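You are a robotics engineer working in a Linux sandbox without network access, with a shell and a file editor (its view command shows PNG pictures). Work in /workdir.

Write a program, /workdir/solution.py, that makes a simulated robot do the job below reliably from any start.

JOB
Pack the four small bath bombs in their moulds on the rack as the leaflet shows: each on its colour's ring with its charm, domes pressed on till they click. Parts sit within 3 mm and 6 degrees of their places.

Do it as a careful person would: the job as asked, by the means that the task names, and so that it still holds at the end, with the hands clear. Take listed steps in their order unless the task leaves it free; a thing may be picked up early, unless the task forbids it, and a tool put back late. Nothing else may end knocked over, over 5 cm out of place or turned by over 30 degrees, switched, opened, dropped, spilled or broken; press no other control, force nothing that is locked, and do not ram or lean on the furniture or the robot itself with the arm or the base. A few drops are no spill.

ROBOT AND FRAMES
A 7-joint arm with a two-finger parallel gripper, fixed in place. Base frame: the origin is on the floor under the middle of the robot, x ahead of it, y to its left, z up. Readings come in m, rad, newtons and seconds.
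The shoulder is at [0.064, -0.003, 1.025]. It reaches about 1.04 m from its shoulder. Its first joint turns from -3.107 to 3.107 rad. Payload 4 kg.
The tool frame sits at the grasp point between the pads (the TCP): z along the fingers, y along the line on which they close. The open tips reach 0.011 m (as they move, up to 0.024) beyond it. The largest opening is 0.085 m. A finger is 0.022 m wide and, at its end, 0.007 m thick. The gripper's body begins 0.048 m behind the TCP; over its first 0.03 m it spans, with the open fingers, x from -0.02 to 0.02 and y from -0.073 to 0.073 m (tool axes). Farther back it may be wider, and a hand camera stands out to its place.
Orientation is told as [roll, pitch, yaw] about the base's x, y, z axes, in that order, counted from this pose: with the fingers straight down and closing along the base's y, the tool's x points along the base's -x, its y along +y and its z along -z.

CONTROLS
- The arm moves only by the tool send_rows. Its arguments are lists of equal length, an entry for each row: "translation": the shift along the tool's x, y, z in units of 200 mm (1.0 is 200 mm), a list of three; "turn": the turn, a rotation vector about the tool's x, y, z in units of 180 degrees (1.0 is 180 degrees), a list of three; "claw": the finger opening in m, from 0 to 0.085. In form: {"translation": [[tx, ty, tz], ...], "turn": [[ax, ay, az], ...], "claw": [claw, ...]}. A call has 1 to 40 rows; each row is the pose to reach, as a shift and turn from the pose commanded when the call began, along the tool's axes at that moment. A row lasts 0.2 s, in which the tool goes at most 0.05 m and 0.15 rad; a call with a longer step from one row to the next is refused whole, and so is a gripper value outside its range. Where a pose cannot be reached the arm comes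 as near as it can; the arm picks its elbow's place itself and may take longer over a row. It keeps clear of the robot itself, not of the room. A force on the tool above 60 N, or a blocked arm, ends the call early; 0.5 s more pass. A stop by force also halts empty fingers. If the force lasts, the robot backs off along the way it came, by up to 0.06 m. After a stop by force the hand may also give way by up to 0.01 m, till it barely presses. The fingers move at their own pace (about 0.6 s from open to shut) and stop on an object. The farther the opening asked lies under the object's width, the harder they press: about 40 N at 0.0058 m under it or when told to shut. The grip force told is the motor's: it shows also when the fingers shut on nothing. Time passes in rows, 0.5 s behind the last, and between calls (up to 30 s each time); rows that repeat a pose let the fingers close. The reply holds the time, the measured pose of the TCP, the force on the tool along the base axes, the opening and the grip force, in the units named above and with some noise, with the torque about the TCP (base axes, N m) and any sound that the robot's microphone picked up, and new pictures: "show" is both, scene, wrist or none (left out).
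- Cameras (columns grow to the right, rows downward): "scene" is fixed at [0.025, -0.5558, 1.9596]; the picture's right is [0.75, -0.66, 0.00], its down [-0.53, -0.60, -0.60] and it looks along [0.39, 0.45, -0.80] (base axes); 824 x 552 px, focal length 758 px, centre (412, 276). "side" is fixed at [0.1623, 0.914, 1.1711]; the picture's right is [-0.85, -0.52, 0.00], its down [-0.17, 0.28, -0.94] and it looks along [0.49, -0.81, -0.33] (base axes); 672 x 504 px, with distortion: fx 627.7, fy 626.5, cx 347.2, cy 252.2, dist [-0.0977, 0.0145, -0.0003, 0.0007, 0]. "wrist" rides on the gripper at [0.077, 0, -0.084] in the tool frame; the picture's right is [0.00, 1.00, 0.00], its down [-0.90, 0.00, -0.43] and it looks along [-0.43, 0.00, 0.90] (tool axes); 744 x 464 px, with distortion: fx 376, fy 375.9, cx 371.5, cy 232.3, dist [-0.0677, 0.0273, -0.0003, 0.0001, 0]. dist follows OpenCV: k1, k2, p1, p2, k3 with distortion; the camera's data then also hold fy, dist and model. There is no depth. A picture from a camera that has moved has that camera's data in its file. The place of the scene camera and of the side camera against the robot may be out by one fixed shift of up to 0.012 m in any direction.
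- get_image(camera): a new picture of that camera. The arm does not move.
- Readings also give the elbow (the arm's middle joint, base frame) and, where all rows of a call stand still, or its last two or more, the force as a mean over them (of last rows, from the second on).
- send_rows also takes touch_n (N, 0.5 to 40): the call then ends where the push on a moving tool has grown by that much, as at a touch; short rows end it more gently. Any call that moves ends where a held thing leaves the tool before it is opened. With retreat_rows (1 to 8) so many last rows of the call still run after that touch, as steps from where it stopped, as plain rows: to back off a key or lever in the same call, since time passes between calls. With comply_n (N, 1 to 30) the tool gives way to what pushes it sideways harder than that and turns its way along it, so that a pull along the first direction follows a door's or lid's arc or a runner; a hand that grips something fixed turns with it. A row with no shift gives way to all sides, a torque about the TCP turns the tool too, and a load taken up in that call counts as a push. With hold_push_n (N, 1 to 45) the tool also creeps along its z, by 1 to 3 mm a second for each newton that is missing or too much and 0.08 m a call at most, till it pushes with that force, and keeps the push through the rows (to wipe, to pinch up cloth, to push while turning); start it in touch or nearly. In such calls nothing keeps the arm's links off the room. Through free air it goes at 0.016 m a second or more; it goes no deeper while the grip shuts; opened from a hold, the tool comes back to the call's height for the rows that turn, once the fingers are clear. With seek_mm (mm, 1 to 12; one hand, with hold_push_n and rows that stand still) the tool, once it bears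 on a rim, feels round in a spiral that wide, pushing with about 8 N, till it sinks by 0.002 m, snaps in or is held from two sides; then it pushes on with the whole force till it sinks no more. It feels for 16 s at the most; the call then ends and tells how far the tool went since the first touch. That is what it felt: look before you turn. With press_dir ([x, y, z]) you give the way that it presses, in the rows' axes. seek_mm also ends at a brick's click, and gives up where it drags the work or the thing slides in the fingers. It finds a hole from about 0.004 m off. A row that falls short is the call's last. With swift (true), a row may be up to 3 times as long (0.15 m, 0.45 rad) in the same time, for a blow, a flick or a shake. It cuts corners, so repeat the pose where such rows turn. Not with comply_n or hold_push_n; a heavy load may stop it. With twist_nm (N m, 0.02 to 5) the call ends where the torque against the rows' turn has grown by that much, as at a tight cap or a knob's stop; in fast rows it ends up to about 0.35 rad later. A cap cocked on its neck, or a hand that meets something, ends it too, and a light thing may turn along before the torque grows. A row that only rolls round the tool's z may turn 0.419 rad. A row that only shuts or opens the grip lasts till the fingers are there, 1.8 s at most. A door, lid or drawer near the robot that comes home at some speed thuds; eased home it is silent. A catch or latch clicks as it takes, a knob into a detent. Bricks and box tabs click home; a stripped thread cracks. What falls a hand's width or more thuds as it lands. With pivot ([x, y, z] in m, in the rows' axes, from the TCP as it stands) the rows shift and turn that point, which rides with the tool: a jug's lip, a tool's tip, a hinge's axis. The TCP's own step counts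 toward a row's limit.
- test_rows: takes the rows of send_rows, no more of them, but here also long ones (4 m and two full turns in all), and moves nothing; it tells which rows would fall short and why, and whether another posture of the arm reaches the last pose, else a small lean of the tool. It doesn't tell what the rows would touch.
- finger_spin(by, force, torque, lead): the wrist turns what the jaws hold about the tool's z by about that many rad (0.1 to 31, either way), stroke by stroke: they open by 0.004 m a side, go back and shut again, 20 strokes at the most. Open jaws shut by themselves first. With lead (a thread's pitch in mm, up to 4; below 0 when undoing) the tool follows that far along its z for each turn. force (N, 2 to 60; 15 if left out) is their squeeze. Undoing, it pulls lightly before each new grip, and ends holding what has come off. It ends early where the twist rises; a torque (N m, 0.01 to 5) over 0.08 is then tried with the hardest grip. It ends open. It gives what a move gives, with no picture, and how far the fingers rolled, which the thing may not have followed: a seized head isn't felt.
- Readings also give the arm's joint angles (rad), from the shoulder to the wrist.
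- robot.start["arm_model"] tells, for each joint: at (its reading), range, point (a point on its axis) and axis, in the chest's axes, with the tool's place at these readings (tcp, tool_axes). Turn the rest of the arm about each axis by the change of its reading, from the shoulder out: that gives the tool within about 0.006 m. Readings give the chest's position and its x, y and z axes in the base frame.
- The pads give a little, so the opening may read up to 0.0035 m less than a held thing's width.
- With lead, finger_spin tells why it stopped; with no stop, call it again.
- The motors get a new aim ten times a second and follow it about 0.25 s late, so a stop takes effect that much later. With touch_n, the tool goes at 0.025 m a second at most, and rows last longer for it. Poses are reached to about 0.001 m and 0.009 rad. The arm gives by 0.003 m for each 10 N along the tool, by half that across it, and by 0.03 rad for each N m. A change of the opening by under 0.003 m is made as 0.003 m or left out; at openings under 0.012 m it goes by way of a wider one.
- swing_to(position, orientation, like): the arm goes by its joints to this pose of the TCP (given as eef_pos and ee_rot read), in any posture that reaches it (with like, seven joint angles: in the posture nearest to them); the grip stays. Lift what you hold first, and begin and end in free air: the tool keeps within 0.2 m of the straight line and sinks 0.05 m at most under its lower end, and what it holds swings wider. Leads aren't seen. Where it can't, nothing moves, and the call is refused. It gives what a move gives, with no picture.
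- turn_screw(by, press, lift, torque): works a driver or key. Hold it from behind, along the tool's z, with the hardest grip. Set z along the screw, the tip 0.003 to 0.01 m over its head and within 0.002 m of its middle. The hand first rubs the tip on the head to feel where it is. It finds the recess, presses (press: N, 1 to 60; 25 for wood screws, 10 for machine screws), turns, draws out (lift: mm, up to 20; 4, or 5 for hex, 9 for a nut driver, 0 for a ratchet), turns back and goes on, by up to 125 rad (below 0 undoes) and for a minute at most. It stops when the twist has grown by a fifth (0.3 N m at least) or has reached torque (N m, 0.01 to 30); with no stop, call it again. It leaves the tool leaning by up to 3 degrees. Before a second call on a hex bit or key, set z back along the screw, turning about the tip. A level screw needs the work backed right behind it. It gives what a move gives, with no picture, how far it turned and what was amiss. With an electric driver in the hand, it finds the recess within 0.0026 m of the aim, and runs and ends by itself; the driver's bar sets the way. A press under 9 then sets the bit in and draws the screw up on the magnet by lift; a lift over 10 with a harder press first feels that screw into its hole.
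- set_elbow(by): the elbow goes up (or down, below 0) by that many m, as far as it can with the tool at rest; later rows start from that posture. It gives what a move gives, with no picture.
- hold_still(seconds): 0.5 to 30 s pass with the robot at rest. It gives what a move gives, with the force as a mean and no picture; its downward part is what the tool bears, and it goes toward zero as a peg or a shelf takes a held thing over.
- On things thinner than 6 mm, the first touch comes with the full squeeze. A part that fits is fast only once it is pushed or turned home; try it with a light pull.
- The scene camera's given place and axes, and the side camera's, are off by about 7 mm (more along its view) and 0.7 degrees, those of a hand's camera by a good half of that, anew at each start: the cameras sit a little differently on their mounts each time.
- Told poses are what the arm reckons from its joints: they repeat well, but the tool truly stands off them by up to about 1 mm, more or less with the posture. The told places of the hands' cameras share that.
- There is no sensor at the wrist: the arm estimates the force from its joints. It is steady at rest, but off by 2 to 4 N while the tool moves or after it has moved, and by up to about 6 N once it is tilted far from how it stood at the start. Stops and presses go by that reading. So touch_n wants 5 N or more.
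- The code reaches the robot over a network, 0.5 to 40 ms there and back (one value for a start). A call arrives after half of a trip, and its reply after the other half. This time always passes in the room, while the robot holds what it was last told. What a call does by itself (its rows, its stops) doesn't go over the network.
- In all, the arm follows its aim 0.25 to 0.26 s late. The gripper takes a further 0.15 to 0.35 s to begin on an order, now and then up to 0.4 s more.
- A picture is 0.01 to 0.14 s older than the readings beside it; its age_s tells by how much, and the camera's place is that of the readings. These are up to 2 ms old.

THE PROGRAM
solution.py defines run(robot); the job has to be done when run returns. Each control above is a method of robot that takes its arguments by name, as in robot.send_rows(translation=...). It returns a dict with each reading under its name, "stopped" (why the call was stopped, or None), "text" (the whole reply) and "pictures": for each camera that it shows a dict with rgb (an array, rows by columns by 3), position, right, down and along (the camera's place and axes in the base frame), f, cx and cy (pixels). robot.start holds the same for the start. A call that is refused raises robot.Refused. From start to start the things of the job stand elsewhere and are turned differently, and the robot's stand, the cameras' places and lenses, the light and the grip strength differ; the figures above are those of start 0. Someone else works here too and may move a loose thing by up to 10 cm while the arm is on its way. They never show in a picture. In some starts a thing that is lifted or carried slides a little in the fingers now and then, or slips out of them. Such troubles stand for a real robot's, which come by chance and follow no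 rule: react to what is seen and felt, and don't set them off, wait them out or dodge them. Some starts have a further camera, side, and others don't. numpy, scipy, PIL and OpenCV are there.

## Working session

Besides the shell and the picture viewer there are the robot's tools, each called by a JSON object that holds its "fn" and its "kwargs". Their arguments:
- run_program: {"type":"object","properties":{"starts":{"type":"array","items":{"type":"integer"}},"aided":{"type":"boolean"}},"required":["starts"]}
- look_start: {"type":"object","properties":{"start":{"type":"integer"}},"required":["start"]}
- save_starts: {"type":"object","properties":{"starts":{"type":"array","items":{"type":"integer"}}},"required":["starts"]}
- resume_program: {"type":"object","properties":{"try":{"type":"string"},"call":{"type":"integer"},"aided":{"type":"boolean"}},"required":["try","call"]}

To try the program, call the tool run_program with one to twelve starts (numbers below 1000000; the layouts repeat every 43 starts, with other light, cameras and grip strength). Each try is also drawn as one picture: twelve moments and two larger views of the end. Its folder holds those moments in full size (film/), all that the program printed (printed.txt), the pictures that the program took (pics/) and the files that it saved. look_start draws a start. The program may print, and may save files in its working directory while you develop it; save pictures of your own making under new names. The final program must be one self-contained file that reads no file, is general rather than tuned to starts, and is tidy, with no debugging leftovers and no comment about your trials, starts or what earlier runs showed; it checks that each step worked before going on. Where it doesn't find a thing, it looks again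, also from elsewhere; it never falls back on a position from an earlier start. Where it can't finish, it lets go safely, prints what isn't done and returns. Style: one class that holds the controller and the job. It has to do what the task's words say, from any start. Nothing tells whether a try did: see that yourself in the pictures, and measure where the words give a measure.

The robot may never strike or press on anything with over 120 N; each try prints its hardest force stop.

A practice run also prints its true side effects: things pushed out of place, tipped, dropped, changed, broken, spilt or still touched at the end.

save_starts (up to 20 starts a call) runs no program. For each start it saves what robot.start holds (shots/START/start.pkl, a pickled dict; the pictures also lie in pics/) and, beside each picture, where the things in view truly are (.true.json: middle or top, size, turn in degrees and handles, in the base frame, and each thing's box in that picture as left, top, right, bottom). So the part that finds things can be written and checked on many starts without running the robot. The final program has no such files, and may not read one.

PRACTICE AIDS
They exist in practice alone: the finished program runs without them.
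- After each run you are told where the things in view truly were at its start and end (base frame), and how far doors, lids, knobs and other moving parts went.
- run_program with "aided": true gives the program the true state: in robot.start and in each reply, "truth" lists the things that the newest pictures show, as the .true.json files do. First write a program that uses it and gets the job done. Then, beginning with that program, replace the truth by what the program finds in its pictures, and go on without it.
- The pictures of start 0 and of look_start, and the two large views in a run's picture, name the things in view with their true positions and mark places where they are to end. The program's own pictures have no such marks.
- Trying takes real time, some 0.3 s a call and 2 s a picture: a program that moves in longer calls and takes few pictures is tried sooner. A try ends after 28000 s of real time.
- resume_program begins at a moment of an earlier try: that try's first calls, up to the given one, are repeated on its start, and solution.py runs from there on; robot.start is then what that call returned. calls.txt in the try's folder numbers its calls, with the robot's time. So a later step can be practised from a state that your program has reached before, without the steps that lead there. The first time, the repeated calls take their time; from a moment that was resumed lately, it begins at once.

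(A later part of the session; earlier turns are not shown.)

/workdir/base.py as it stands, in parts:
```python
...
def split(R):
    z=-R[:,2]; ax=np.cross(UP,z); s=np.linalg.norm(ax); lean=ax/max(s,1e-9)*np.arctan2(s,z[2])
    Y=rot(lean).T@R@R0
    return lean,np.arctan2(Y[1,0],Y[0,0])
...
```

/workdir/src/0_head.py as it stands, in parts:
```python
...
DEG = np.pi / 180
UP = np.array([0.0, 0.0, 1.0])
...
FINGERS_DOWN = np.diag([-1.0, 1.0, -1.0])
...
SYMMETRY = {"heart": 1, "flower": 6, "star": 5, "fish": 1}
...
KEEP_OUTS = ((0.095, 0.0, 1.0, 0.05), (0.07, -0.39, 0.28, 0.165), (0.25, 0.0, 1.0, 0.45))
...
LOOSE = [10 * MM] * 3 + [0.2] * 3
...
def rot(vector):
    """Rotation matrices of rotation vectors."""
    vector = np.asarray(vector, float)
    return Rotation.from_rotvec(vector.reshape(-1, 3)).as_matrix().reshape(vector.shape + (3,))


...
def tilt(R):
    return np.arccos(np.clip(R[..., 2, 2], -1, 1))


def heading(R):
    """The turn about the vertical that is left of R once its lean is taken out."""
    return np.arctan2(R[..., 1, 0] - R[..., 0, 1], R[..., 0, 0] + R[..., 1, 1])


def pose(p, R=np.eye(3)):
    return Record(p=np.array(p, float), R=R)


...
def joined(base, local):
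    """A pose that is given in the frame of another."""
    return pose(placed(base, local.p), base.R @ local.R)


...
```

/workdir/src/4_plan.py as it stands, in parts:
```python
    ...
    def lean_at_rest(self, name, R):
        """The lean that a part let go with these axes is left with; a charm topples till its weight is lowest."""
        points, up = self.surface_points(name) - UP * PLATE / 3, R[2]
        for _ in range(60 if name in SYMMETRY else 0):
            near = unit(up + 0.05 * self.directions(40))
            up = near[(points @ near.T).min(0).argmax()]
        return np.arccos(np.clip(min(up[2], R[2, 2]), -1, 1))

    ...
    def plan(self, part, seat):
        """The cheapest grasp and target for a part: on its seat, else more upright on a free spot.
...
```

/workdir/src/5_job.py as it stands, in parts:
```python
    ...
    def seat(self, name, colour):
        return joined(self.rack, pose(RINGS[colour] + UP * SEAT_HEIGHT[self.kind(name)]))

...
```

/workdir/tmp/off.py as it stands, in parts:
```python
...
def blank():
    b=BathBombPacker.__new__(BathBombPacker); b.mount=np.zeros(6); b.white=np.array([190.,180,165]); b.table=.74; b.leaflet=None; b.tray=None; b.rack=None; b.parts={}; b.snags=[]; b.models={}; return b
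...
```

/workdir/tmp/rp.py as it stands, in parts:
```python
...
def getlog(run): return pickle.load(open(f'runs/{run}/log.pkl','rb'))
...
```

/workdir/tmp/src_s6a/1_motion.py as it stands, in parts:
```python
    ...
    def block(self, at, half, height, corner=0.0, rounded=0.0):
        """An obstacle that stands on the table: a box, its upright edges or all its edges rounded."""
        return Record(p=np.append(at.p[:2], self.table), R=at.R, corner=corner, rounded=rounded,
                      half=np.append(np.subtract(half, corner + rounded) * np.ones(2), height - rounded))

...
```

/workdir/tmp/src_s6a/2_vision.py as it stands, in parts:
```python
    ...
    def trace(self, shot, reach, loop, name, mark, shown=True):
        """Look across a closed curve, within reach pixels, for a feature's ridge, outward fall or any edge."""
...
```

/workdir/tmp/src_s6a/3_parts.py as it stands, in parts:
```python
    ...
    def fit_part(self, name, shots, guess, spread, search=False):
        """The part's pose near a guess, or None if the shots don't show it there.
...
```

```bash
cd /workdir; grep -n "fish" runs/026_start112/trace.txt | head -60; echo; grep -n "plan\|fish" runs/026_start101/trace.txt | sed -n 1,80p | grep -A30 "BRING\|fish" | tail -40
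```

```text
28: 16    53       fish [622.2,229.5,757.7] t46.3 y72 | err [-0.8,2.5,5.7] t90 y-85
193:166   478   inspect True 3 fish [621.5,227.3,751.5] t88.8 y-88 | err [-1.5,0.3,-0.5] t90 y-86 misfit=0.41 support=0.97 lead=0.58 sure=1.00 n3
196:168   486   at grasp True [1.1,0.1,0.7] misfit=0.24 support=1.00 lead=1.00 sure=1.00 n1 fish [621.5,227.3,751.5] t88.8 y-88 | err [-1.5,0.3,-0.5] t90 y-86
200:170   489   ! lost fish [628.0,225.5,795.3]
201:173   499   inspect True 3 fish [620.4,234.5,751.1] t87.3 y-90 | err [-0.6,-0.5,-0.9] t90 y-87 misfit=0.50 support=0.94 lead=0.53 sure=1.00 n3
204:175   507   at grasp True [0.7,0.2,0.5] misfit=0.28 support=1.00 lead=1.00 sure=1.00 n1 fish [620.4,234.5,751.1] t87.3 y-90 | err [-0.6,-0.5,-0.9] t90 y-87
206:177   512   in hand [0.0,0.1,-0.2] 1.2 misfit=0.59 support=0.85 lead=1.00 sure=1.00 n1 fish [645.3,160.9,777.7] t46.2 y-134 | err [-0.7,-0.1,-0.3] t48 y-129
211:184   529   inspect True 3 fish [650.1,155.7,751.2] t89.6 y-130 | err [-0.9,0.7,-0.8] t90 y-128 misfit=0.51 support=0.92 lead=0.65 sure=1.00 n3
214:186   535   at grasp True [0.7,-0.8,0.8] misfit=0.24 support=0.98 lead=1.00 sure=1.00 n1 fish [650.1,155.7,751.2] t89.6 y-130 | err [-0.9,0.7,-0.8] t90 y-128
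216:188   540   in hand [0.1,0.1,-1.0] 0.9 misfit=0.50 support=0.85 lead=1.00 sure=1.00 n1 fish [645.3,160.9,778.5] t45.5 y-135 | err [-0.7,-0.1,0.5] t45 y-131
221:195   557   inspect True 3 fish [652.0,154.3,751.0] t89.3 y-129 | err [-1.0,0.3,-1.0] t90 y-127 misfit=0.50 support=0.90 lead=0.65 sure=1.00 n3
224:197   564   at grasp True [0.4,-0.9,0.9] misfit=0.28 support=1.00 lead=1.00 sure=1.00 n1 fish [652.0,154.3,751.0] t89.3 y-129 | err [-1.0,0.3,-1.0] t90 y-127
226:199   568   in hand [0.4,-0.1,0.0] 0.6 misfit=0.44 support=0.92 lead=1.00 sure=1.00 n1 fish [645.3,161.3,777.2] t45.5 y-135 | err [0.3,0.3,-0.8] t46 y-130
233:208   586   inspect True 3 fish [650.5,155.9,751.6] t89.5 y-130 | err [-0.5,0.9,-0.4] t90 y-129 misfit=0.55 support=0.92 lead=0.76 sure=1.00 n3
236:210   593   at grasp True [0.9,-1.1,0.8] misfit=0.29 support=1.00 lead=1.00 sure=1.00 n1 fish [650.5,155.9,751.6] t89.5 y-130 | err [-0.5,0.9,-0.4] t90 y-129
240:212   596   ! lost fish [652.4,151.8,796.8]
241:215   607   inspect False 3 fish [657.1,147.9,769.2] t0.0 y0 | err [8.1,-38.1,17.2] t90 y-146 none
243:217   613       fish [648.5,186.4,751.1] t94.4 y-144 | err [-0.5,0.4,-0.9] t90 y-146
244:220   624   inspect True 3 fish [648.5,186.4,751.4] t90.0 y-145 | err [-0.5,0.4,-0.6] t90 y-146 misfit=0.62 support=0.92 lead=0.59 sure=1.00 n3
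247:222   630   at grasp True [0.3,-0.2,0.2] misfit=0.97 support=0.71 lead=1.00 sure=0.00 n1 fish [648.5,186.4,751.4] t90.0 y-145 | err [-0.5,0.4,-0.6] t90 y-146
251:224   637   ! lost fish [596.9,24.3,844.6]
252:227   648   inspect False 3 fish [602.1,48.7,769.2] t0.0 y0 | err [52.1,61.7,21.2] t90 y-46 none
255:229   654       fish [550.2,-10.7,752.6] t90.4 y-43 | err [0.2,2.3,4.6] t90 y-46
256:232   664   inspect True 3 fish [549.5,-12.2,746.7] t89.1 y-47 | err [-0.5,0.8,-1.3] t90 y-46 misfit=0.67 support=0.85 lead=0.46 sure=1.00 n3
259:236   679   at grasp True [0.1,-0.6,0.8] misfit=0.43 support=0.93 lead=1.00 sure=1.00 n1 fish [549.5,-12.2,746.7] t89.1 y-47 | err [-0.5,0.8,-1.3] t90 y-46
262:238   686   in hand [0.0,0.0,0.0] 0.0 misfit=1.00 support=0.72 lead=1.00 sure=0.00 n1 fish [661.1,-42.3,831.9] t0.4 y-15 | err [0.1,1.7,-0.1] t1 y-15
268:244   700   inspect True 2 fish [661.6,-42.4,805.7] t0.9 y-12 | err [-0.4,0.6,-0.3] t0 y-12 misfit=0.34 support=0.98 lead=1.00 sure=1.00 n2
269:244   700   misplacement fish 12.95 [0.1,0.2,0.5] 77.7
272:246   711   at grasp True [0.8,1.3,0.6] misfit=0.29 support=1.00 lead=1.00 sure=1.00 n1 fish [661.6,-42.4,805.7] t0.9 y-12 | err [-0.4,0.6,-0.3] t0 y-12
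274:248   716   in hand [0.2,0.1,0.5] 1.8 misfit=0.21 support=1.00 lead=1.00 sure=1.00 n1 fish [661.3,-42.8,830.8] t2.0 y-91 | err [0.3,0.2,-1.2] t1 y-90
279:254   730   inspect True 2 fish [660.8,-42.3,805.5] t1.9 y-89 | err [-1.2,-0.3,-0.5] t0 y-90 misfit=0.27 support=1.00 lead=1.00 sure=1.00 n2
280:254   730   misplacement fish 0.3 [-0.7,0.4,0.3] 2.3
285:256   737   misplacement fish 0.21 [-0.0,0.1,0.4] 1.8

197:172   500   plan cost 1.8 w 24.1 spare 14.0 lean 5->7 seated True lift 0.0 cpu 2.8
211:186   538   inspect True 3 fish [560.6,124.2,752.1] t90.2 y-165 | err [0.6,0.2,0.1] t90 y-163 misfit=0.62 support=0.91 lead=0.44 sure=1.00 n3
212:186   538   plan cost 35.7 w 25.3 spare 7.0 lean 38->8 seated False lift 0 cpu 1.0
214:188   544   at grasp True [0.0,0.2,0.4] misfit=0.64 support=0.82 lead=1.00 sure=1.00 n1 fish [560.6,124.2,752.1] t90.2 y-165 | err [0.6,0.2,0.1] t90 y-163
216:190   550   in hand [0.0,0.3,0.3] 1.2 misfit=0.59 support=0.88 lead=1.00 sure=1.00 n1 fish [602.9,159.0,778.2] t45.4 y-116 | err [0.9,0.0,-0.8] t44 y-110
221:197   567   inspect True 3 fish [611.0,155.1,752.1] t88.6 y-107 | err [1.0,0.1,0.1] t90 y-105 misfit=0.49 support=0.96 lead=0.67 sure=1.00 n3
222:197   567   plan cost 32.0 w 25.3 spare 14.0 lean 22->23 seated False lift 0 cpu 0.8
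224:199   576   at grasp True [-0.4,-0.6,0.3] misfit=0.43 support=0.96 lead=1.00 sure=1.00 n1 fish [611.0,155.1,752.1] t88.6 y-107 | err [1.0,0.1,0.1] t90 y-105
226:201   581   in hand [0.0,0.0,0.0] 0.0 misfit=1.04 support=0.76 lead=1.00 sure=0.00 n1 fish [602.8,158.3,778.3] t45.0 y-155 | err [0.8,-0.7,-0.7] t46 y-150
231:208   600   inspect True 3 fish [606.0,151.5,752.4] t87.3 y-149 | err [0.0,0.5,0.4] t90 y-146 misfit=0.57 support=0.95 lead=0.48 sure=1.00 n3
232:208   600   plan cost 23.9 w 25.3 spare 14.0 lean 35->52 seated True lift 3.0 cpu 0.8
234:210   607   at grasp True [-1.6,-1.5,0.1] misfit=0.60 support=0.90 lead=1.00 sure=1.00 n1 fish [606.0,151.5,752.4] t87.3 y-149 | err [0.0,0.5,0.4] t90 y-146
238:213   611   ! pick failed fish
239:216   621   inspect True 3 fish [598.7,159.9,752.5] t89.2 y-165 | err [0.7,-0.1,0.5] t90 y-165 misfit=0.73 support=0.87 lead=0.42 sure=1.00 n3
240:216   621   plan cost 27.4 w 25.3 spare 14.0 lean 38->52 seated True lift 5.0 cpu 0.7
242:218   628   at grasp False [-4.1,-1.3,0.2] misfit=0.58 support=0.90 lead=1.00 sure=1.00 n1 fish [598.7,159.9,752.5] t89.2 y-165 | err [0.7,-0.1,0.5] t90 y-165
243:219   630   ! pick failed fish
244:222   639   inspect True 3 fish [598.5,159.9,752.3] t91.4 y-170 | err [0.5,-0.1,0.3] t90 y-165 misfit=0.70 support=0.87 lead=0.31 sure=1.00 n3
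245:222   639   plan cost 30.0 w 25.3 spare 14.0 lean 32->16 seated False lift 0 cpu 1.1
248:226   653   in hand [-0.0,0.2,0.1] 1.4 misfit=0.85 support=0.87 lead=1.00 sure=1.00 n1 fish [603.2,159.1,778.2] t43.7 y-135 | err [1.2,0.1,-0.8] t44 y-129
255:235   672   inspect True 3 fish [608.0,152.1,752.1] t88.0 y-129 | err [0.0,0.1,0.1] t90 y-127 misfit=0.59 support=0.93 lead=0.52 sure=1.00 n3
256:235   672   plan cost 30.0 w 25.3 spare 14.0 lean 22->23 seated False lift 0 cpu 0.8
258:237   680   at grasp True [1.0,-1.2,0.6] misfit=0.18 support=1.00 lead=1.00 sure=1.00 n1 fish [608.0,152.1,752.1] t88.0 y-129 | err [0.0,0.1,0.1] t90 y-127
260:239   687   in hand [0.4,0.1,-0.2] 1.6 misfit=0.62 support=0.93 lead=1.00 sure=1.00 n1 fish [602.0,159.1,778.0] t44.6 y-14 | err [1.0,0.1,0.0] t48 y-10
266:247   704   inspect True 3 fish [605.3,166.8,752.2] t91.7 y-11 | err [1.3,-0.2,0.2] t90 y-8 misfit=0.56 support=0.90 lead=0.55 sure=1.00 n3
267:247   704   plan cost 25.8 w 25.1 spare 14.0 lean 39->52 seated True lift 5.0 cpu 0.6
269:249   711   at grasp True [0.1,1.0,0.1] misfit=0.53 support=0.91 lead=1.00 sure=1.00 n1 fish [605.3,166.8,752.2] t91.7 y-11 | err [1.3,-0.2,0.2] t90 y-8
271:251   720   in hand [0.4,-0.1,-0.1] 1.4 misfit=0.46 support=1.00 lead=1.00 sure=1.00 n1 fish [622.0,-42.9,832.5] t1.4 y-168 | err [1.0,0.1,-0.5] t2 y-167
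278:259   736   inspect True 2 fish [621.5,-42.8,805.1] t1.7 y-164 | err [0.5,-0.8,-0.9] t0 y-165 misfit=0.34 support=0.97 lead=1.00 sure=1.00 n2
279:259   736   misplacement fish 11.65 [-0.1,0.5,-0.9] 69.9
280:259   736   plan cost 1.3 w 25.5 spare 14.0 lean 2->0 seated True lift 0.0 cpu 1.5
282:261   743   at grasp True [0.5,0.3,0.4] misfit=0.45 support=1.00 lead=1.00 sure=1.00 n1 fish [621.5,-42.8,805.1] t1.7 y-164 | err [0.5,-0.8,-0.9] t0 y-165
284:263   749   in hand [0.1,0.1,-1.2] 3.1 misfit=0.22 support=1.00 lead=1.00 sure=1.00 n1 fish [621.9,-43.2,833.1] t1.3 y-97 | err [0.9,-0.2,0.1] t1 y-97
289:269   763   inspect True 2 fish [623.0,-43.2,805.0] t0.6 y-93 | err [1.0,-0.2,-1.0] t0 y-94 misfit=0.37 support=0.94 lead=1.00 sure=1.00 n2
290:269   763   misplacement fish 0.29 [0.5,-0.1,-1.0] 1.1
297:273   778   misplacement fish 0.24 [0.6,0.1,-0.3] 2.0
300:275   784   plan cost 0.2 w 58.0 spare 14.0 lean 0->0 seated True lift 0.0 cpu 0.2
320:294   826   plan cost 0.1 w 58.0 spare 14.0 lean 0->0 seated True lift 0.0 cpu 0.2
339:313   873   plan cost 0.2 w 58.0 spare 14.0 lean 0->0 seated True lift 0.0 cpu 0.2
359:332   915   plan cost 0.5 w 58.0 spare 14.0 lean 8->8 seated True lift 0.0 cpu 0.1
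```

```bash
cd /workdir; cat > tmp/p7.py <<'E'
from tmp.off import *
b=blank()
for n in SYMMETRY:
    for lean in (0,20,45,75,82,90,180):
        v=[round(b.lean_at_rest(n,rot([lean*DEG,0,0])@rot(UP*s*DEG))/DEG) for s in range(0,360,30)]
        print(n,lean,v)
E
time python -m tmp.p7
```

```text
heart 0 [0, 0, 0, 0, 0, 0, 0, 0, 0, 0, 0, 0]
heart 20 [20, 20, 20, 20, 20, 20, 20, 20, 20, 20, 20, 20]
heart 45 [63, 65, 65, 64, 63, 53, 53, 53, 63, 63, 65, 63]
heart 75 [75, 75, 75, 75, 75, 75, 75, 75, 75, 75, 88, 89]
heart 82 [89, 89, 90, 90, 90, 90, 90, 90, 90, 89, 90, 89]
heart 90 [90, 90, 90, 91, 90, 90, 90, 90, 90, 90, 90, 90]
heart 180 [180, 180, 180, 180, 180, 180, 180, 180, 180, 180, 180, 180]
flower 0 [0, 0, 0, 0, 0, 0, 0, 0, 0, 0, 0, 0]
flower 20 [20, 20, 20, 20, 20, 20, 20, 20, 20, 20, 20, 20]
flower 45 [47, 48, 47, 47, 47, 47, 47, 47, 47, 47, 47, 47]
flower 75 [75, 75, 75, 75, 75, 75, 75, 75, 75, 75, 75, 75]
flower 82 [90, 90, 91, 91, 90, 90, 90, 90, 89, 89, 90, 90]
flower 90 [90, 90, 90, 90, 90, 90, 90, 90, 90, 90, 90, 90]
flower 180 [180, 180, 180, 180, 180, 180, 180, 180, 180, 180, 180, 180]
star 0 [0, 0, 0, 0, 0, 0, 0, 0, 0, 0, 0, 0]
star 20 [20, 20, 20, 20, 20, 20, 20, 20, 20, 20, 20, 20]
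star 45 [53, 53, 52, 53, 53, 52, 52, 52, 52, 52, 52, 52]
star 75 [75, 75, 75, 75, 75, 75, 75, 90, 75, 75, 75, 75]
star 82 [89, 89, 90, 88, 89, 89, 91, 90, 90, 89, 89, 90]
star 90 [90, 90, 90, 90, 90, 90, 90, 90, 90, 90, 90, 90]
star 180 [180, 180, 180, 180, 180, 180, 180, 180, 180, 180, 180, 180]
fish 0 [0, 0, 0, 0, 0, 0, 0, 0, 0, 0, 0, 0]
fish 20 [20, 20, 20, 20, 20, 20, 20, 20, 20, 20, 20, 20]
fish 45 [67, 67, 67, 45, 67, 67, 67, 67, 67, 67, 67, 67]
fish 75 [90, 90, 75, 75, 75, 75, 90, 90, 75, 75, 75, 90]
fish 82 [90, 90, 90, 90, 90, 90, 90, 90, 90, 90, 90, 90]
fish 90 [90, 90, 90, 90, 90, 90, 90, 90, 90, 90, 90, 90]
fish 180 [180, 180, 180, 180, 180, 180, 180, 180, 180, 180, 180, 180]
real	0m1.283s
user	0m1.338s
sys	0m0.090s
```

```bash
cd /workdir; python - <<'E'
from tmp.rp import *
L=getlog('026_start112')
for t in L[166][2]['truth']: print({k:v for k,v in t.items() if k!='box'})
E
sed -n 1,40p runs/026_start112/trace.txt | cut -c1-150; cat tmp/smoke.py
```

```text
{'name': 'mould rack', 'centre': [0.705, 0.0, 0.749], 'size': [0.172, 0.172, 0.018], 'yaw': -90.0, 'tilt': 0, 'foot_top_z': [0.74, 0.758]}
{'name': 'mould cup', 'centre': [0.748, 0.043, 0.765], 'size': [0.057, 0.057, 0.028], 'yaw': 180.0, 'tilt': 0, 'foot_top_z': [0.751, 0.779]}
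{'name': 'small pink bath ball', 'centre': [0.749, 0.042, 0.782], 'size': [0.046, 0.046, 0.046], 'yaw': 31.0, 'tilt': 0, 'foot_top_z': [0.759, 0.805]}
{'name': 'red heart charm', 'centre': [0.748, 0.043, 0.806], 'size': [0.025, 0.022, 0.016], 'yaw': -90.0, 'tilt': 0, 'foot_top_z': [0.798, 0.814]}
{'name': 'mould cup', 'centre': [0.748, -0.043, 0.765], 'size': [0.057, 0.057, 0.028], 'yaw': 180.0, 'tilt': 0, 'foot_top_z': [0.751, 0.779]}
{'name': 'small yellow bath ball', 'centre': [0.748, -0.043, 0.782], 'size': [0.046, 0.046, 0.046], 'yaw': 30.0, 'tilt': 0, 'foot_top_z': [0.759, 0.805]}
{'name': 'purple flower charm', 'centre': [0.748, -0.044, 0.806], 'size': [0.026, 0.024, 0.016], 'yaw': -30.0, 'tilt': 0, 'foot_top_z': [0.798, 0.814]}
{'name': 'mould cup', 'centre': [0.662, 0.043, 0.765], 'size': [0.057, 0.057, 0.028], 'yaw': 180.0, 'tilt': 0, 'foot_top_z': [0.751, 0.779]}
{'name': 'small green bath ball', 'centre': [0.662, 0.043, 0.782], 'size': [0.046, 0.046, 0.046], 'yaw': 30.0, 'tilt': 0, 'foot_top_z': [0.759, 0.805]}
{'name': 'orange star charm', 'centre': [0.664, 0.043, 0.806], 'size': [0.025, 0.024, 0.016], 'yaw': -90.0, 'tilt': 0, 'foot_top_z': [0.798, 0.814]}
{'name': 'mould cup', 'centre': [0.662, -0.043, 0.765], 'size': [0.057, 0.057, 0.028], 'yaw': 158.0, 'tilt': 0, 'foot_top_z': [0.751, 0.779]}
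{'name': 'small blue bath ball', 'centre': [0.662, -0.043, 0.782], 'size': [0.046, 0.046, 0.046], 'yaw': 30.0, 'tilt': 0, 'foot_top_z': [0.759, 0.805]}
{'name': 'teal fish charm', 'centre': [0.623, 0.227, 0.752], 'size': [0.026, 0.016, 0.016], 'yaw': -86.0, 'tilt': 90, 'foot_top_z': [0.743, 0.76]}
{'name': 'mould dome', 'centre': [0.712, -0.156, 0.769], 'size': [0.058, 0.058, 0.05], 'yaw': -90.0, 'tilt': 0, 'foot_top_z': [0.744, 0.794]}
{'name': 'mould dome', 'centre': [0.712, -0.243, 0.769], 'size': [0.058, 0.058, 0.05], 'yaw': -90.0, 'tilt': 0, 'foot_top_z': [0.744, 0.794]}
{'name': 'mould dome', 'centre': [0.712, -0.33, 0.769], 'size': [0.058, 0.058, 0.05], 'yaw': -90.0, 'tilt': 0, 'foot_top_z': [0.744, 0.794]}
  0     0   home
  5    10   rack True [-1.2,2.9,-0.0]
  6    14   rack True [5.5,5.3,-0.0]
  7    18   rack True [7.9,-3.7,0.0]
  8    22   rack True [-4.0,-7.9,0.0]
  8    22   mount 5 1.0 [2.0,2.6,7.8,0.7,4.7,-1.6]
 10    27     guarded free [-0.5,-0.3,-0.7] [0.  0.6 0.6]
 11    29     guarded TOUCH [-0.3,-0.2,10.7] [-1.  -0.4  0.6]
 11    29   feel -1.3 [-0.3,-0.2,-1.3] lean 0 [-1.  -0.4  0.6]
 11    29   mount 5 1.0 [2.0,2.0,8.7,-0.0,4.6,-2.7]
 12    31 rack [704.5,0.4,757.2] -90.1 table 739.2 mount [2.0,2.0,8.7,-0.0,4.6,-2.7] white [174. 172. 167.] leaflet [744.4,202.3,806.3]
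 14    41 stock [649.5,-299.6,739.2] tray None
 14    41       cup [625.4,-242.8,756.6] t1.6 | err [-0.6,0.2,-1.4] t0
 14    41       cup [625.2,-329.4,756.7] t0.7 | err [-0.8,0.6,-1.3] t0
 14    41       cup [625.4,-155.5,756.6] t1.5 | err [-0.6,0.5,-1.4] t0
 14    41       cup [608.6,-410.0,756.6] t1.4 | err [-0.4,1.0,-1.4] t0
 14    41       dome [711.7,-155.6,767.9] t0.0 | err [-0.3,0.4,-1.1] t0
 14    41       dome [711.9,-329.8,767.6] t0.2 | err [-0.1,0.2,-1.4] t0
 14    41       dome [711.9,-416.9,767.5] t0.1 | err [-0.1,-86.9,-1.5] t0
 14    41       dome [711.7,-242.7,767.9] t0.3 | err [-0.3,0.3,-1.1] t0
 16    53 stock [624.5,290.4,739.2] tray [627.9,260.7,749.2]
 16    53       blue ball [653.4,297.5,766.7] t1.0 | err [-0.6,0.5,-0.3] t0
 16    53       yellow ball [652.9,371.7,766.9] t0.8 | err [-0.1,0.7,-0.1] t0
 16    53       pink ball [653.7,224.0,766.4] t0.3 | err [-0.3,1.0,-0.6] t0
 16    53       star [587.4,362.7,755.0] t2.1 y-19 | err [-1.6,0.7,-1.0] t0 y-90
 16    53       green ball [654.3,150.0,767.0] t0.4 | err [-0.7,1.0,-0.0] t0
 16    53       flower [596.6,409.7,758.7] t3.3 y51 | err [-0.4,0.7,-0.3] t0 y-9
 16    53       fish [622.2,229.5,757.7] t46.3 y72 | err [-0.8,2.5,5.7] t90 y-85
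 16    53       heart [590.5,296.6,760.8] t134.9 y169 | err [3.5,2.6,4.8] t0 y-90
 16    53 BRING cup pink
 18    64   inspect True 2 cup [625.9,-156.0,757.1] t0.3 | err [-0.1,-0.0,-0.9] t0 support=0.99 agreement=0.92 sure=1.00 n0
 18    64   plan cost 0.2 w 57.0 spare 14.0 lean 0->0 seated True lift 0.0 cpu 0.2
 20    69     guarded free [-0.5,0.3,-0.5] [0.2 0.7 1.3]
 20    69   at grasp True [-0.1,0.2,0.1] support=0.90 agreement=0.91 sure=1.00 n0 cup [625.9,-156.0,757.1] t0.3 | err [-0.1,-0.0,-0.9] t0
 21    71     claw 51.5 56.4 17.2
 22    79   in hand [0.0,0.0,0.2] 0.0 support=0.77 agreement=0.77 sure=1.00 n0 cup [747.7,42.8,801.6] t0.1 | err [-0.3,-0.2,-0.4] t1
 23    81     guarded free [0.6,0.2,-0.2] [-0.6 -1.   0.9]
 24    82     guarded free [0.7,0.2,0.1] [-0.6 -1.   1.1]
 25    83     guarded free [-0.7,-0.2,-0.2] [-1.9  1.3  0.5]
 26    85     guarded free [-0.1,0.1,1.5] [-0.7  0.2  3. ]
import sys,importlib.util,io,contextlib,os
from tmp.rp import Replay,Stop
spec=importlib.util.spec_from_file_location('sol','/workdir/solution.py'); m=importlib.util.module_from_spec(spec); spec.loader.exec_module(m)
if hasattr(m,'DROP'): m.DROP.clear()
r=Replay(sys.argv[1] if sys.argv[1:] else '017_start8',int(sys.argv[2]) if sys.argv[2:] else 45); o=io.StringIO()
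try:
    with contextlib.redirect_stdout(o): m.run(r)
except Stop: print('stopped at',r.k)
print(o.getvalue()[-700:])
if os.path.exists('log.pkl'): os.remove('log.pkl')
```

```bash
cd /workdir; cat > tmp/p8.py <<'E'
# plan offline from the state of a run: get the charm's pose by a fit, the rest from the truth
from tmp.t11 import *
import sys,re
def state(run,ks,name,trayp=None):
    b,S=at(run,ks); b.models={}; b.snags=[]; b.keep_outs=[b.block(pose(b.rack.p+[a+.5,l,0]),[.5,h],H,.06) for a,l,h,H in KEEP_OUTS]
    T=S[-1].truth; b.parts=[]
    for t in T:
        w=t['name'].split()
        if 'rack' in w: b.rack=pose(np.add(t['centre'],[0,0,.008]),b.rack.R); continue
        n='cup' if 'cup' in w else 'dome' if 'dome' in w else w[1]+' ball' if 'ball' in w else w[1] if 'charm' in w else None
        if n: b.parts.append(Record(name=n,p=np.array(t['centre'])-[0,0,.001],R=np.eye(3)))
    part=[p for p in b.parts if p.name==name][0]
    f=b.fit_part(name,S,pose(part.p),LOOSE,search=True); part.p,part.R=f.p,f.R
    txt=open(f'runs/{run}/trace.txt').read(); m=re.findall(r'tray (\[[^\]]*\])',txt)
    b.tray=pose(np.array(eval(m[0]))/1e3,np.eye(3))
    return b,part
def show(b,part,col):
    t=time.process_time(); r=b.plan(part,b.seat(part.name,col))
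    if not r: print('no plan',time.process_time()-t); return
    g=joined(part,r.grasp); e=joined(r.target,r.grasp)
    print(f'part t{tilt(part.R)/DEG:.0f} y{heading(part.R)/DEG:.0f} cost {r.cost:.1f} w {r.width*1e3:.1f} lean {tilt(g.R@FINGERS_DOWN)/DEG:.0f}->{tilt(e.R@FINGERS_DOWN)/DEG:.0f} seated {r.target.seated} target t{tilt(r.target.R)/DEG:.0f} y{heading(r.target.R)/DEG:.0f} p {np.round(r.target.p,3)} lift {r.target.lift*1e3} cpu {time.process_time()-t:.1f}')
    return r
if __name__=='__main__':
    for run,ks in (('026_start112',[164,165,166]),('026_start101',[184,185,186])):
        b,part=state(run,ks,'fish')
        for _ in range(3):
            r=show(b,part,'blue')
            if r is None or r.target.seated: break
            part.p,part.R=r.target.p,r.target.R
E
time python -m tmp.p8
```

```text
part t89 y-88 cost 33.2 w 25.3 lean 7->7 seated False target t89 y32 p [0.645 0.161 0.751] lift 0.0 cpu 14.2
part t89 y32 cost 21.6 w 25.3 lean 52->38 seated True target t0 y180 p [ 0.662 -0.043  0.805] lift 1.5 cpu 1.1
part t90 y-165 cost 34.2 w 25.3 lean 46->45 seated False target t0 y-140 p [0.603 0.159 0.752] lift 6.0 cpu 15.0
part t0 y-140 cost 1.0 w 24.8 lean 0->0 seated True target t0 y-94 p [ 0.621 -0.043  0.805] lift 0.0 cpu 2.4
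real	0m30.248s
user	0m34.140s
sys	0m0.284s
```

```bash
cd /workdir; python -m tmp.mk dbg && python -m tmp.smoke 025_start127 100 | tail -5; rm -f trace.txt log.pkl; cp -r src tmp/src_s7a
```

```text
1784 lines

EVENTS
 88   262   home
packed 5 calls 91 pics 47 time 267.4
```

{"fn": "run_program", "kwargs": {"starts": [112,101,119,61,62,64], "aided": true}}

```text
start 112: the program ran to its end; ended at 817 s after 283 calls; force stops 0; side effects: none; picture: runs/027_start112/film.png
truly, at the start (base frame, m): mould rack middle [0.705, 0.0, 0.749], turned -90.0 degrees; mould cup middle [0.626, -0.156, 0.758], turned -90.0 degrees; small pink bath ball middle [0.654, 0.223, 0.767], turned -90.0 degrees; red heart charm middle [0.587, 0.294, 0.756], turned -90.0 degrees; mould cup middle [0.626, -0.243, 0.758], turned -90.0 degrees; small yellow bath ball middle [0.653, 0.371, 0.767], turned -90.0 degrees; purple flower charm middle [0.597, 0.409, 0.759], turned -9.0 degrees; mould cup middle [0.626, -0.33, 0.758], turned -90.0 degrees; small green bath ball middle [0.655, 0.149, 0.767], turned -90.0 degrees; orange star charm middle [0.589, 0.362, 0.756], turned -90.0 degrees; mould cup middle [0.609, -0.411, 0.758], turned -112.0 degrees; small blue bath ball middle [0.654, 0.297, 0.767], turned -90.0 degrees; teal fish charm middle [0.623, 0.227, 0.752], turned -85.0 degrees; mould dome middle [0.712, -0.156, 0.769], turned -90.0 degrees; mould dome middle [0.712, -0.243, 0.769], turned -90.0 degrees; mould dome middle [0.712, -0.33, 0.769], turned -90.0 degrees
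truly, at the end (base frame, m): mould rack middle [0.705, 0.0, 0.749], turned -90.0 degrees; mould cup middle [0.749, 0.043, 0.765], turned 180.0 degrees; small pink bath ball middle [0.748, 0.043, 0.782], turned 165.0 degrees; red heart charm middle [0.748, 0.043, 0.806], turned -91.0 degrees; mould cup middle [0.749, -0.043, 0.765], turned 179.0 degrees; small yellow bath ball middle [0.749, -0.043, 0.782], turned 103.0 degrees; purple flower charm middle [0.749, -0.043, 0.806], turned 90.0 degrees; mould cup middle [0.663, 0.043, 0.765], turned 176.0 degrees; small green bath ball middle [0.663, 0.043, 0.782], turned 31.0 degrees; orange star charm middle [0.663, 0.044, 0.806], turned 53.0 degrees; mould cup middle [0.663, -0.043, 0.765], turned 157.0 degrees; small blue bath ball middle [0.663, -0.043, 0.782], turned 105.0 degrees; teal fish charm middle [0.663, -0.043, 0.806], turned -90.0 degrees; mould dome middle [0.749, 0.043, 0.797], turned 21.0 degrees; mould dome middle [0.749, -0.043, 0.797], turned -165.0 degrees; mould dome middle [0.663, 0.043, 0.797], turned -45.0 degrees
All four bath bombs are packed.
EVENTS
167   485 stock [627.9,260.7,739.2] tray [627.2,260.7,749.2]
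170   496   plan cost 31.7 w 25.3 spare 14.0 lean 7->7 seated False lift 0 cpu 12.7
192   578   misplacement fish 9.58 [0.4,0.1,0.3] 57.5
packed 16 calls 284 pics 124 time 816.8

start 101: the program ran to its end; ended at 806 s after 290 calls; force stops 0; side effects: none; picture: runs/027_start101/film.png
truly, at the start (base frame, m): mould rack middle [0.667, -0.003, 0.749], turned -94.0 degrees; mould cup middle [0.569, -0.16, 0.758], turned -90.0 degrees; small pink bath ball middle [0.611, 0.223, 0.767], turned -90.0 degrees; red heart charm middle [0.526, 0.285, 0.759], turned -38.0 degrees; mould cup middle [0.569, -0.247, 0.758], turned -90.0 degrees; small yellow bath ball middle [0.611, 0.371, 0.767], turned -90.0 degrees; purple flower charm middle [0.545, 0.226, 0.756], turned -90.0 degrees; mould cup middle [0.569, -0.334, 0.758], turned -90.0 degrees; small green bath ball middle [0.611, 0.149, 0.767], turned -90.0 degrees; orange star charm middle [0.546, 0.362, 0.756], turned -90.0 degrees; mould cup middle [0.569, -0.421, 0.758], turned -90.0 degrees; small blue bath ball middle [0.611, 0.297, 0.767], turned -90.0 degrees; teal fish charm middle [0.56, 0.124, 0.752], turned -163.0 degrees; mould dome middle [0.655, -0.16, 0.769], turned -90.0 degrees; mould dome middle [0.655, -0.247, 0.769], turned -90.0 degrees; mould dome middle [0.643, -0.336, 0.769], turned 1.0 degrees
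truly, at the end (base frame, m): mould rack middle [0.667, -0.003, 0.749], turned -94.0 degrees; mould cup middle [0.714, 0.036, 0.765], turned 176.0 degrees; small pink bath ball middle [0.714, 0.036, 0.782], turned 26.0 degrees; red heart charm middle [0.714, 0.035, 0.806], turned -93.0 degrees; mould cup middle [0.707, -0.049, 0.765], turned 176.0 degrees; small yellow bath ball middle [0.708, -0.049, 0.782], turned -21.0 degrees; purple flower charm middle [0.708, -0.049, 0.806], turned -33.0 degrees; mould cup middle [0.628, 0.043, 0.765], turned 176.0 degrees; small green bath ball middle [0.628, 0.043, 0.782], turned 131.0 degrees; orange star charm middle [0.627, 0.044, 0.806], turned 50.0 degrees; mould cup middle [0.622, -0.043, 0.765], turned -178.0 degrees; small blue bath ball middle [0.623, -0.043, 0.782], turned -169.0 degrees; teal fish charm middle [0.623, -0.043, 0.806], turned -94.0 degrees; mould dome middle [0.714, 0.036, 0.797], turned 116.0 degrees; mould dome middle [0.707, -0.049, 0.797], turned -49.0 degrees; mould dome middle [0.628, 0.043, 0.797], turned 132.0 degrees
All four bath bombs are packed.
EVENTS
 60   180   at grasp False None none cup [570.6,-421.0,758.4] t0.2 | err [9.6,-30.0,0.4] t0
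 61   182   ! pick failed cup
 63   190   fallen cup [562.5,-391.7,758.6] t0.8 | err [1.5,-0.7,0.6] t0 support=0.95 agreement=0.95 sure=1.00
180   511   plan cost 38.8 w 25.1 spare 14.0 lean 12->12 seated False lift 0 cpu 14.0
184   534   ! stopped stopped in row 3: the held thing left the tool; the commanded pose is 
184   534   ! lost fish [561.7,120.8,796.7]
187   544   plan cost 32.0 w 25.3 spare 14.0 lean 40->52 seated False lift 6.0 cpu 15.2
packed 16 calls 291 pics 127 time 805.9

start 119: the program ran to its end; ended at 872 s after 330 calls; force stops 0; side effects: none; picture: runs/027_start119/film.png
truly, at the start (base frame, m): mould rack middle [0.705, 0.05, 0.749], turned -90.0 degrees; mould cup middle [0.619, -0.11, 0.758], turned -90.0 degrees; small pink bath ball middle [0.661, 0.273, 0.767], turned -90.0 degrees; red heart charm middle [0.574, 0.432, 0.759], turned -125.0 degrees; mould cup middle [0.594, -0.188, 0.758], turned 160.0 degrees; small yellow bath ball middle [0.661, 0.421, 0.767], turned -90.0 degrees; purple flower charm middle [0.595, 0.276, 0.756], turned -90.0 degrees; mould cup middle [0.619, -0.284, 0.758], turned -90.0 degrees; small green bath ball middle [0.661, 0.199, 0.767], turned -90.0 degrees; orange star charm middle [0.662, 0.526, 0.748], turned 133.0 degrees; mould cup middle [0.619, -0.371, 0.758], turned -90.0 degrees; small blue bath ball middle [0.661, 0.347, 0.767], turned -90.0 degrees; teal fish charm middle [0.577, 0.221, 0.755], turned 144.0 degrees; mould dome middle [0.705, -0.11, 0.769], turned -90.0 degrees; mould dome middle [0.705, -0.197, 0.769], turned -90.0 degrees; mould dome middle [0.705, -0.284, 0.769], turned -90.0 degrees
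truly, at the end (base frame, m): mould rack middle [0.705, 0.05, 0.749], turned -90.0 degrees; mould cup middle [0.749, 0.093, 0.765], turned 149.0 degrees; small pink bath ball middle [0.75, 0.094, 0.782], turned 149.0 degrees; red heart charm middle [0.75, 0.094, 0.806], turned -89.0 degrees; mould cup middle [0.748, 0.006, 0.765], turned 69.0 degrees; small yellow bath ball middle [0.747, 0.007, 0.782], turned -136.0 degrees; purple flower charm middle [0.748, 0.007, 0.806], turned -31.0 degrees; mould cup middle [0.663, 0.092, 0.765], turned -175.0 degrees; small green bath ball middle [0.663, 0.093, 0.782], turned 105.0 degrees; orange star charm middle [0.662, 0.092, 0.806], turned 126.0 degrees; mould cup middle [0.663, 0.007, 0.765], turned 179.0 degrees; small blue bath ball middle [0.663, 0.006, 0.782], turned 179.0 degrees; teal fish charm middle [0.664, 0.006, 0.806], turned -88.0 degrees; mould dome middle [0.749, 0.093, 0.797], turned -168.0 degrees; mould dome middle [0.748, 0.006, 0.797], turned -30.0 degrees; mould dome middle [0.663, 0.092, 0.797], turned -30.0 degrees
All four bath bombs are packed.
EVENTS
 36   121   set down False [-0.5,-0.4,4.1]
 41   128   set down False [-0.1,-0.6,4.5]
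 44   134   set down False [-0.0,-0.0,6.5]
 48   140   set down False [-0.2,-1.2,4.6]
 55   156   fallen None none cpu 6.7
 56   166   fallen None none cpu 9.5
 57   178   fallen None none cpu 14.2
 57   178   inspect False 4 cup [749.5,4.2,764.0] t0.4 | err [0.5,-2.8,-1.0] t0 none
 67   220   set down False [-1.0,-0.3,6.1]
 72   227   set down False [-0.9,0.1,6.1]
 75   233   set down False [-0.0,-0.1,7.6]
 80   240   set down False [-0.2,-0.4,6.5]
 83   246   set down False [-0.1,-0.2,5.1]
 88   253   set down False [-0.9,0.8,5.9]
packed 16 calls 331 pics 140 time 871.8

start 61: the program ran to its end; ended at 871 s after 293 calls; force stops 0; side effects: none; picture: runs/027_start61/film.png
truly, at the start (base frame, m): mould rack middle [0.642, -0.053, 0.749], turned -91.0 degrees; mould cup middle [0.569, -0.21, 0.758], turned -90.0 degrees; small pink bath ball middle [0.611, 0.173, 0.767], turned -90.0 degrees; red heart charm middle [0.58, 0.328, 0.755], turned -82.0 degrees; mould cup middle [0.544, -0.293, 0.758], turned 44.0 degrees; small yellow bath ball middle [0.611, 0.321, 0.767], turned -90.0 degrees; purple flower charm middle [0.525, 0.189, 0.759], turned 3.0 degrees; mould cup middle [0.569, -0.384, 0.758], turned -90.0 degrees; small green bath ball middle [0.611, 0.099, 0.767], turned -90.0 degrees; orange star charm middle [0.551, 0.382, 0.752], turned 176.0 degrees; mould cup middle [0.569, -0.471, 0.758], turned -90.0 degrees; small blue bath ball middle [0.611, 0.247, 0.767], turned -90.0 degrees; teal fish charm middle [0.545, 0.108, 0.756], turned -90.0 degrees; mould dome middle [0.655, -0.21, 0.769], turned -90.0 degrees; mould dome middle [0.655, -0.297, 0.769], turned -90.0 degrees; mould dome middle [0.655, -0.384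, 0.769], turned -90.0 degrees
truly, at the end (base frame, m): mould rack middle [0.642, -0.053, 0.749], turned -91.0 degrees; mould cup middle [0.687, -0.011, 0.765], turned 179.0 degrees; small pink bath ball middle [0.686, -0.01, 0.782], turned 29.0 degrees; red heart charm middle [0.686, -0.01, 0.806], turned -90.0 degrees; mould cup middle [0.685, -0.097, 0.765], turned -47.0 degrees; small yellow bath ball middle [0.685, -0.098, 0.782], turned 179.0 degrees; purple flower charm middle [0.686, -0.097, 0.806], turned -31.0 degrees; mould cup middle [0.601, -0.009, 0.765], turned 179.0 degrees; small green bath ball middle [0.601, -0.008, 0.782], turned 29.0 degrees; orange star charm middle [0.601, -0.01, 0.806], turned -164.0 degrees; mould cup middle [0.599, -0.095, 0.765], turned 179.0 degrees; small blue bath ball middle [0.599, -0.096, 0.782], turned 29.0 degrees; teal fish charm middle [0.599, -0.095, 0.806], turned -91.0 degrees; mould dome middle [0.687, -0.011, 0.797], turned 164.0 degrees; mould dome middle [0.685, -0.097, 0.797], turned 179.0 degrees; mould dome middle [0.601, -0.009, 0.797], turned 119.0 degrees
All four bath bombs are packed.
EVENTS
120   351 stock [585.8,210.5,739.4] tray [585.4,210.2,749.4]
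123   362   plan cost 40.6 w 16.0 spare 7.0 lean 17->15 seated False lift 0 cpu 15.2
125   385   at grasp False None none heart [580.4,328.5,753.6] t95.2 y-81 | err [0.4,0.5,-1.4] t90 y-82
126   387   ! pick failed heart
129   397   plan cost 41.1 w 24.8 spare 7.0 lean 12->37 seated False lift 6.0 cpu 14.7
142   452   at grasp False [1.5,-1.8,-1.4] misfit=0.91 support=0.73 lead=1.00 sure=0.00 n1 heart [603.4,111.3,
143   454   ! pick failed heart
175   547   plan cost 24.7 w 24.1 spare 14.0 lean 7->7 seated False lift 0 cpu 16.8
214   662   misplacement heart 1.19 [-0.4,0.3,-1.2] 10.9
packed 16 calls 294 pics 136 time 871.3

start 62: the program ran to its end; ended at 764 s after 280 calls; force stops 0; side effects: none; picture: runs/027_start62/film.png
truly, at the start (base frame, m): mould rack middle [0.668, -0.098, 0.749], turned -94.0 degrees; mould cup middle [0.551, -0.258, 0.758], turned -89.0 degrees; small pink bath ball middle [0.6, 0.136, 0.767], turned -90.0 degrees; red heart charm middle [0.534, 0.207, 0.756], turned -90.0 degrees; mould cup middle [0.553, -0.345, 0.758], turned -89.0 degrees; small yellow bath ball middle [0.601, 0.284, 0.767], turned -90.0 degrees; purple flower charm middle [0.534, 0.139, 0.756], turned -90.0 degrees; mould cup middle [0.536, -0.432, 0.758], turned 9.0 degrees; small green bath ball middle [0.6, 0.062, 0.767], turned -90.0 degrees; orange star charm middle [0.536, 0.275, 0.756], turned -90.0 degrees; mould cup middle [0.564, -0.539, 0.758], turned 114.0 degrees; small blue bath ball middle [0.601, 0.21, 0.767], turned -90.0 degrees; teal fish charm middle [0.57, 0.079, 0.752], turned 83.0 degrees; mould dome middle [0.637, -0.256, 0.769], turned -89.0 degrees; mould dome middle [0.639, -0.343, 0.769], turned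 -89.0 degrees; mould dome middle [0.641, -0.43, 0.769], turned -89.0 degrees
truly, at the end (base frame, m): mould rack middle [0.668, -0.098, 0.749], turned -94.0 degrees; mould cup middle [0.715, -0.058, 0.765], turned 177.0 degrees; small pink bath ball middle [0.714, -0.058, 0.782], turned -49.0 degrees; red heart charm middle [0.714, -0.058, 0.806], turned -95.0 degrees; mould cup middle [0.709, -0.145, 0.765], turned 177.0 degrees; small yellow bath ball middle [0.709, -0.145, 0.782], turned 26.0 degrees; purple flower charm middle [0.709, -0.144, 0.806], turned -154.0 degrees; mould cup middle [0.63, -0.052, 0.765], turned -86.0 degrees; small green bath ball middle [0.63, -0.052, 0.782], turned 100.0 degrees; orange star charm middle [0.631, -0.051, 0.806], turned -94.0 degrees; mould cup middle [0.623, -0.138, 0.765], turned 21.0 degrees; small blue bath ball middle [0.623, -0.138, 0.782], turned 25.0 degrees; teal fish charm middle [0.623, -0.138, 0.806], turned -97.0 degrees; mould dome middle [0.715, -0.058, 0.797], turned 68.0 degrees; mould dome middle [0.709, -0.145, 0.797], turned -4.0 degrees; mould dome middle [0.63, -0.052, 0.797], turned 162.0 degrees
All four bath bombs are packed.
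EVENTS
123   350   misplacement pink ball 0.77 [-1.7,-1.2,1.3] 1.8
169   475   plan cost 32.5 w 25.5 spare 14.0 lean 8->8 seated False lift 0 cpu 14.6
193   557   misplacement fish 15.23 [0.4,-0.5,0.1] 91.4
packed 16 calls 281 pics 123 time 764.4

start 64: the program ran to its end; ended at 807 s after 277 calls; force stops 0; side effects: none; picture: runs/027_start64/film.png
truly, at the start (base frame, m): mould rack middle [0.667, -0.052, 0.749], turned -89.0 degrees; mould cup middle [0.569, -0.21, 0.758], turned -90.0 degrees; small pink bath ball middle [0.606, 0.184, 0.767], turned -89.0 degrees; red heart charm middle [0.554, 0.358, 0.755], turned -156.0 degrees; mould cup middle [0.569, -0.297, 0.758], turned -90.0 degrees; small yellow bath ball middle [0.603, 0.332, 0.767], turned -89.0 degrees; purple flower charm middle [0.54, 0.186, 0.756], turned -89.0 degrees; mould cup middle [0.569, -0.384, 0.758], turned -90.0 degrees; small green bath ball middle [0.607, 0.11, 0.767], turned -89.0 degrees; orange star charm middle [0.52, 0.324, 0.755], turned -169.0 degrees; mould cup middle [0.569, -0.471, 0.758], turned -90.0 degrees; small blue bath ball middle [0.604, 0.258, 0.767], turned -89.0 degrees; teal fish charm middle [0.523, 0.136, 0.755], turned 40.0 degrees; mould dome middle [0.655, -0.21, 0.769], turned -90.0 degrees; mould dome middle [0.655, -0.297, 0.769], turned -90.0 degrees; mould dome middle [0.655, -0.384, 0.769], turned -90.0 degrees
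truly, at the end (base frame, m): mould rack middle [0.667, -0.052, 0.749], turned -89.0 degrees; mould cup middle [0.711, -0.094, 0.765], turned 166.0 degrees; small pink bath ball middle [0.71, -0.008, 0.782], turned 32.0 degrees; red heart charm middle [0.709, -0.008, 0.806], turned -92.0 degrees; mould cup middle [0.71, -0.008, 0.765], turned 165.0 degrees; small yellow bath ball middle [0.712, -0.094, 0.782], turned 106.0 degrees; purple flower charm middle [0.712, -0.094, 0.806], turned -149.0 degrees; mould cup middle [0.625, -0.096, 0.765], turned -179.0 degrees; small green bath ball middle [0.624, -0.011, 0.782], turned 32.0 degrees; orange star charm middle [0.624, -0.01, 0.806], turned -89.0 degrees; mould cup middle [0.624, -0.01, 0.765], turned -178.0 degrees; small blue bath ball middle [0.625, -0.096, 0.782], turned 32.0 degrees; teal fish charm middle [0.625, -0.096, 0.806], turned -91.0 degrees; mould dome middle [0.711, -0.094, 0.797], turned -149.0 degrees; mould dome middle [0.71, -0.008, 0.797], turned 76.0 degrees; mould dome middle [0.625, -0.096, 0.797], turned 91.0 degrees
All four bath bombs are packed.
EVENTS
135   418   plan cost 43.8 w 16.0 spare 14.0 lean 4->45 seated False lift 6.0 cpu 12.2
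148   460   plan cost 36.9 w 24.8 spare 14.0 lean 41->8 seated False lift 0 cpu 13.6
packed 16 calls 278 pics 123 time 806.6
```

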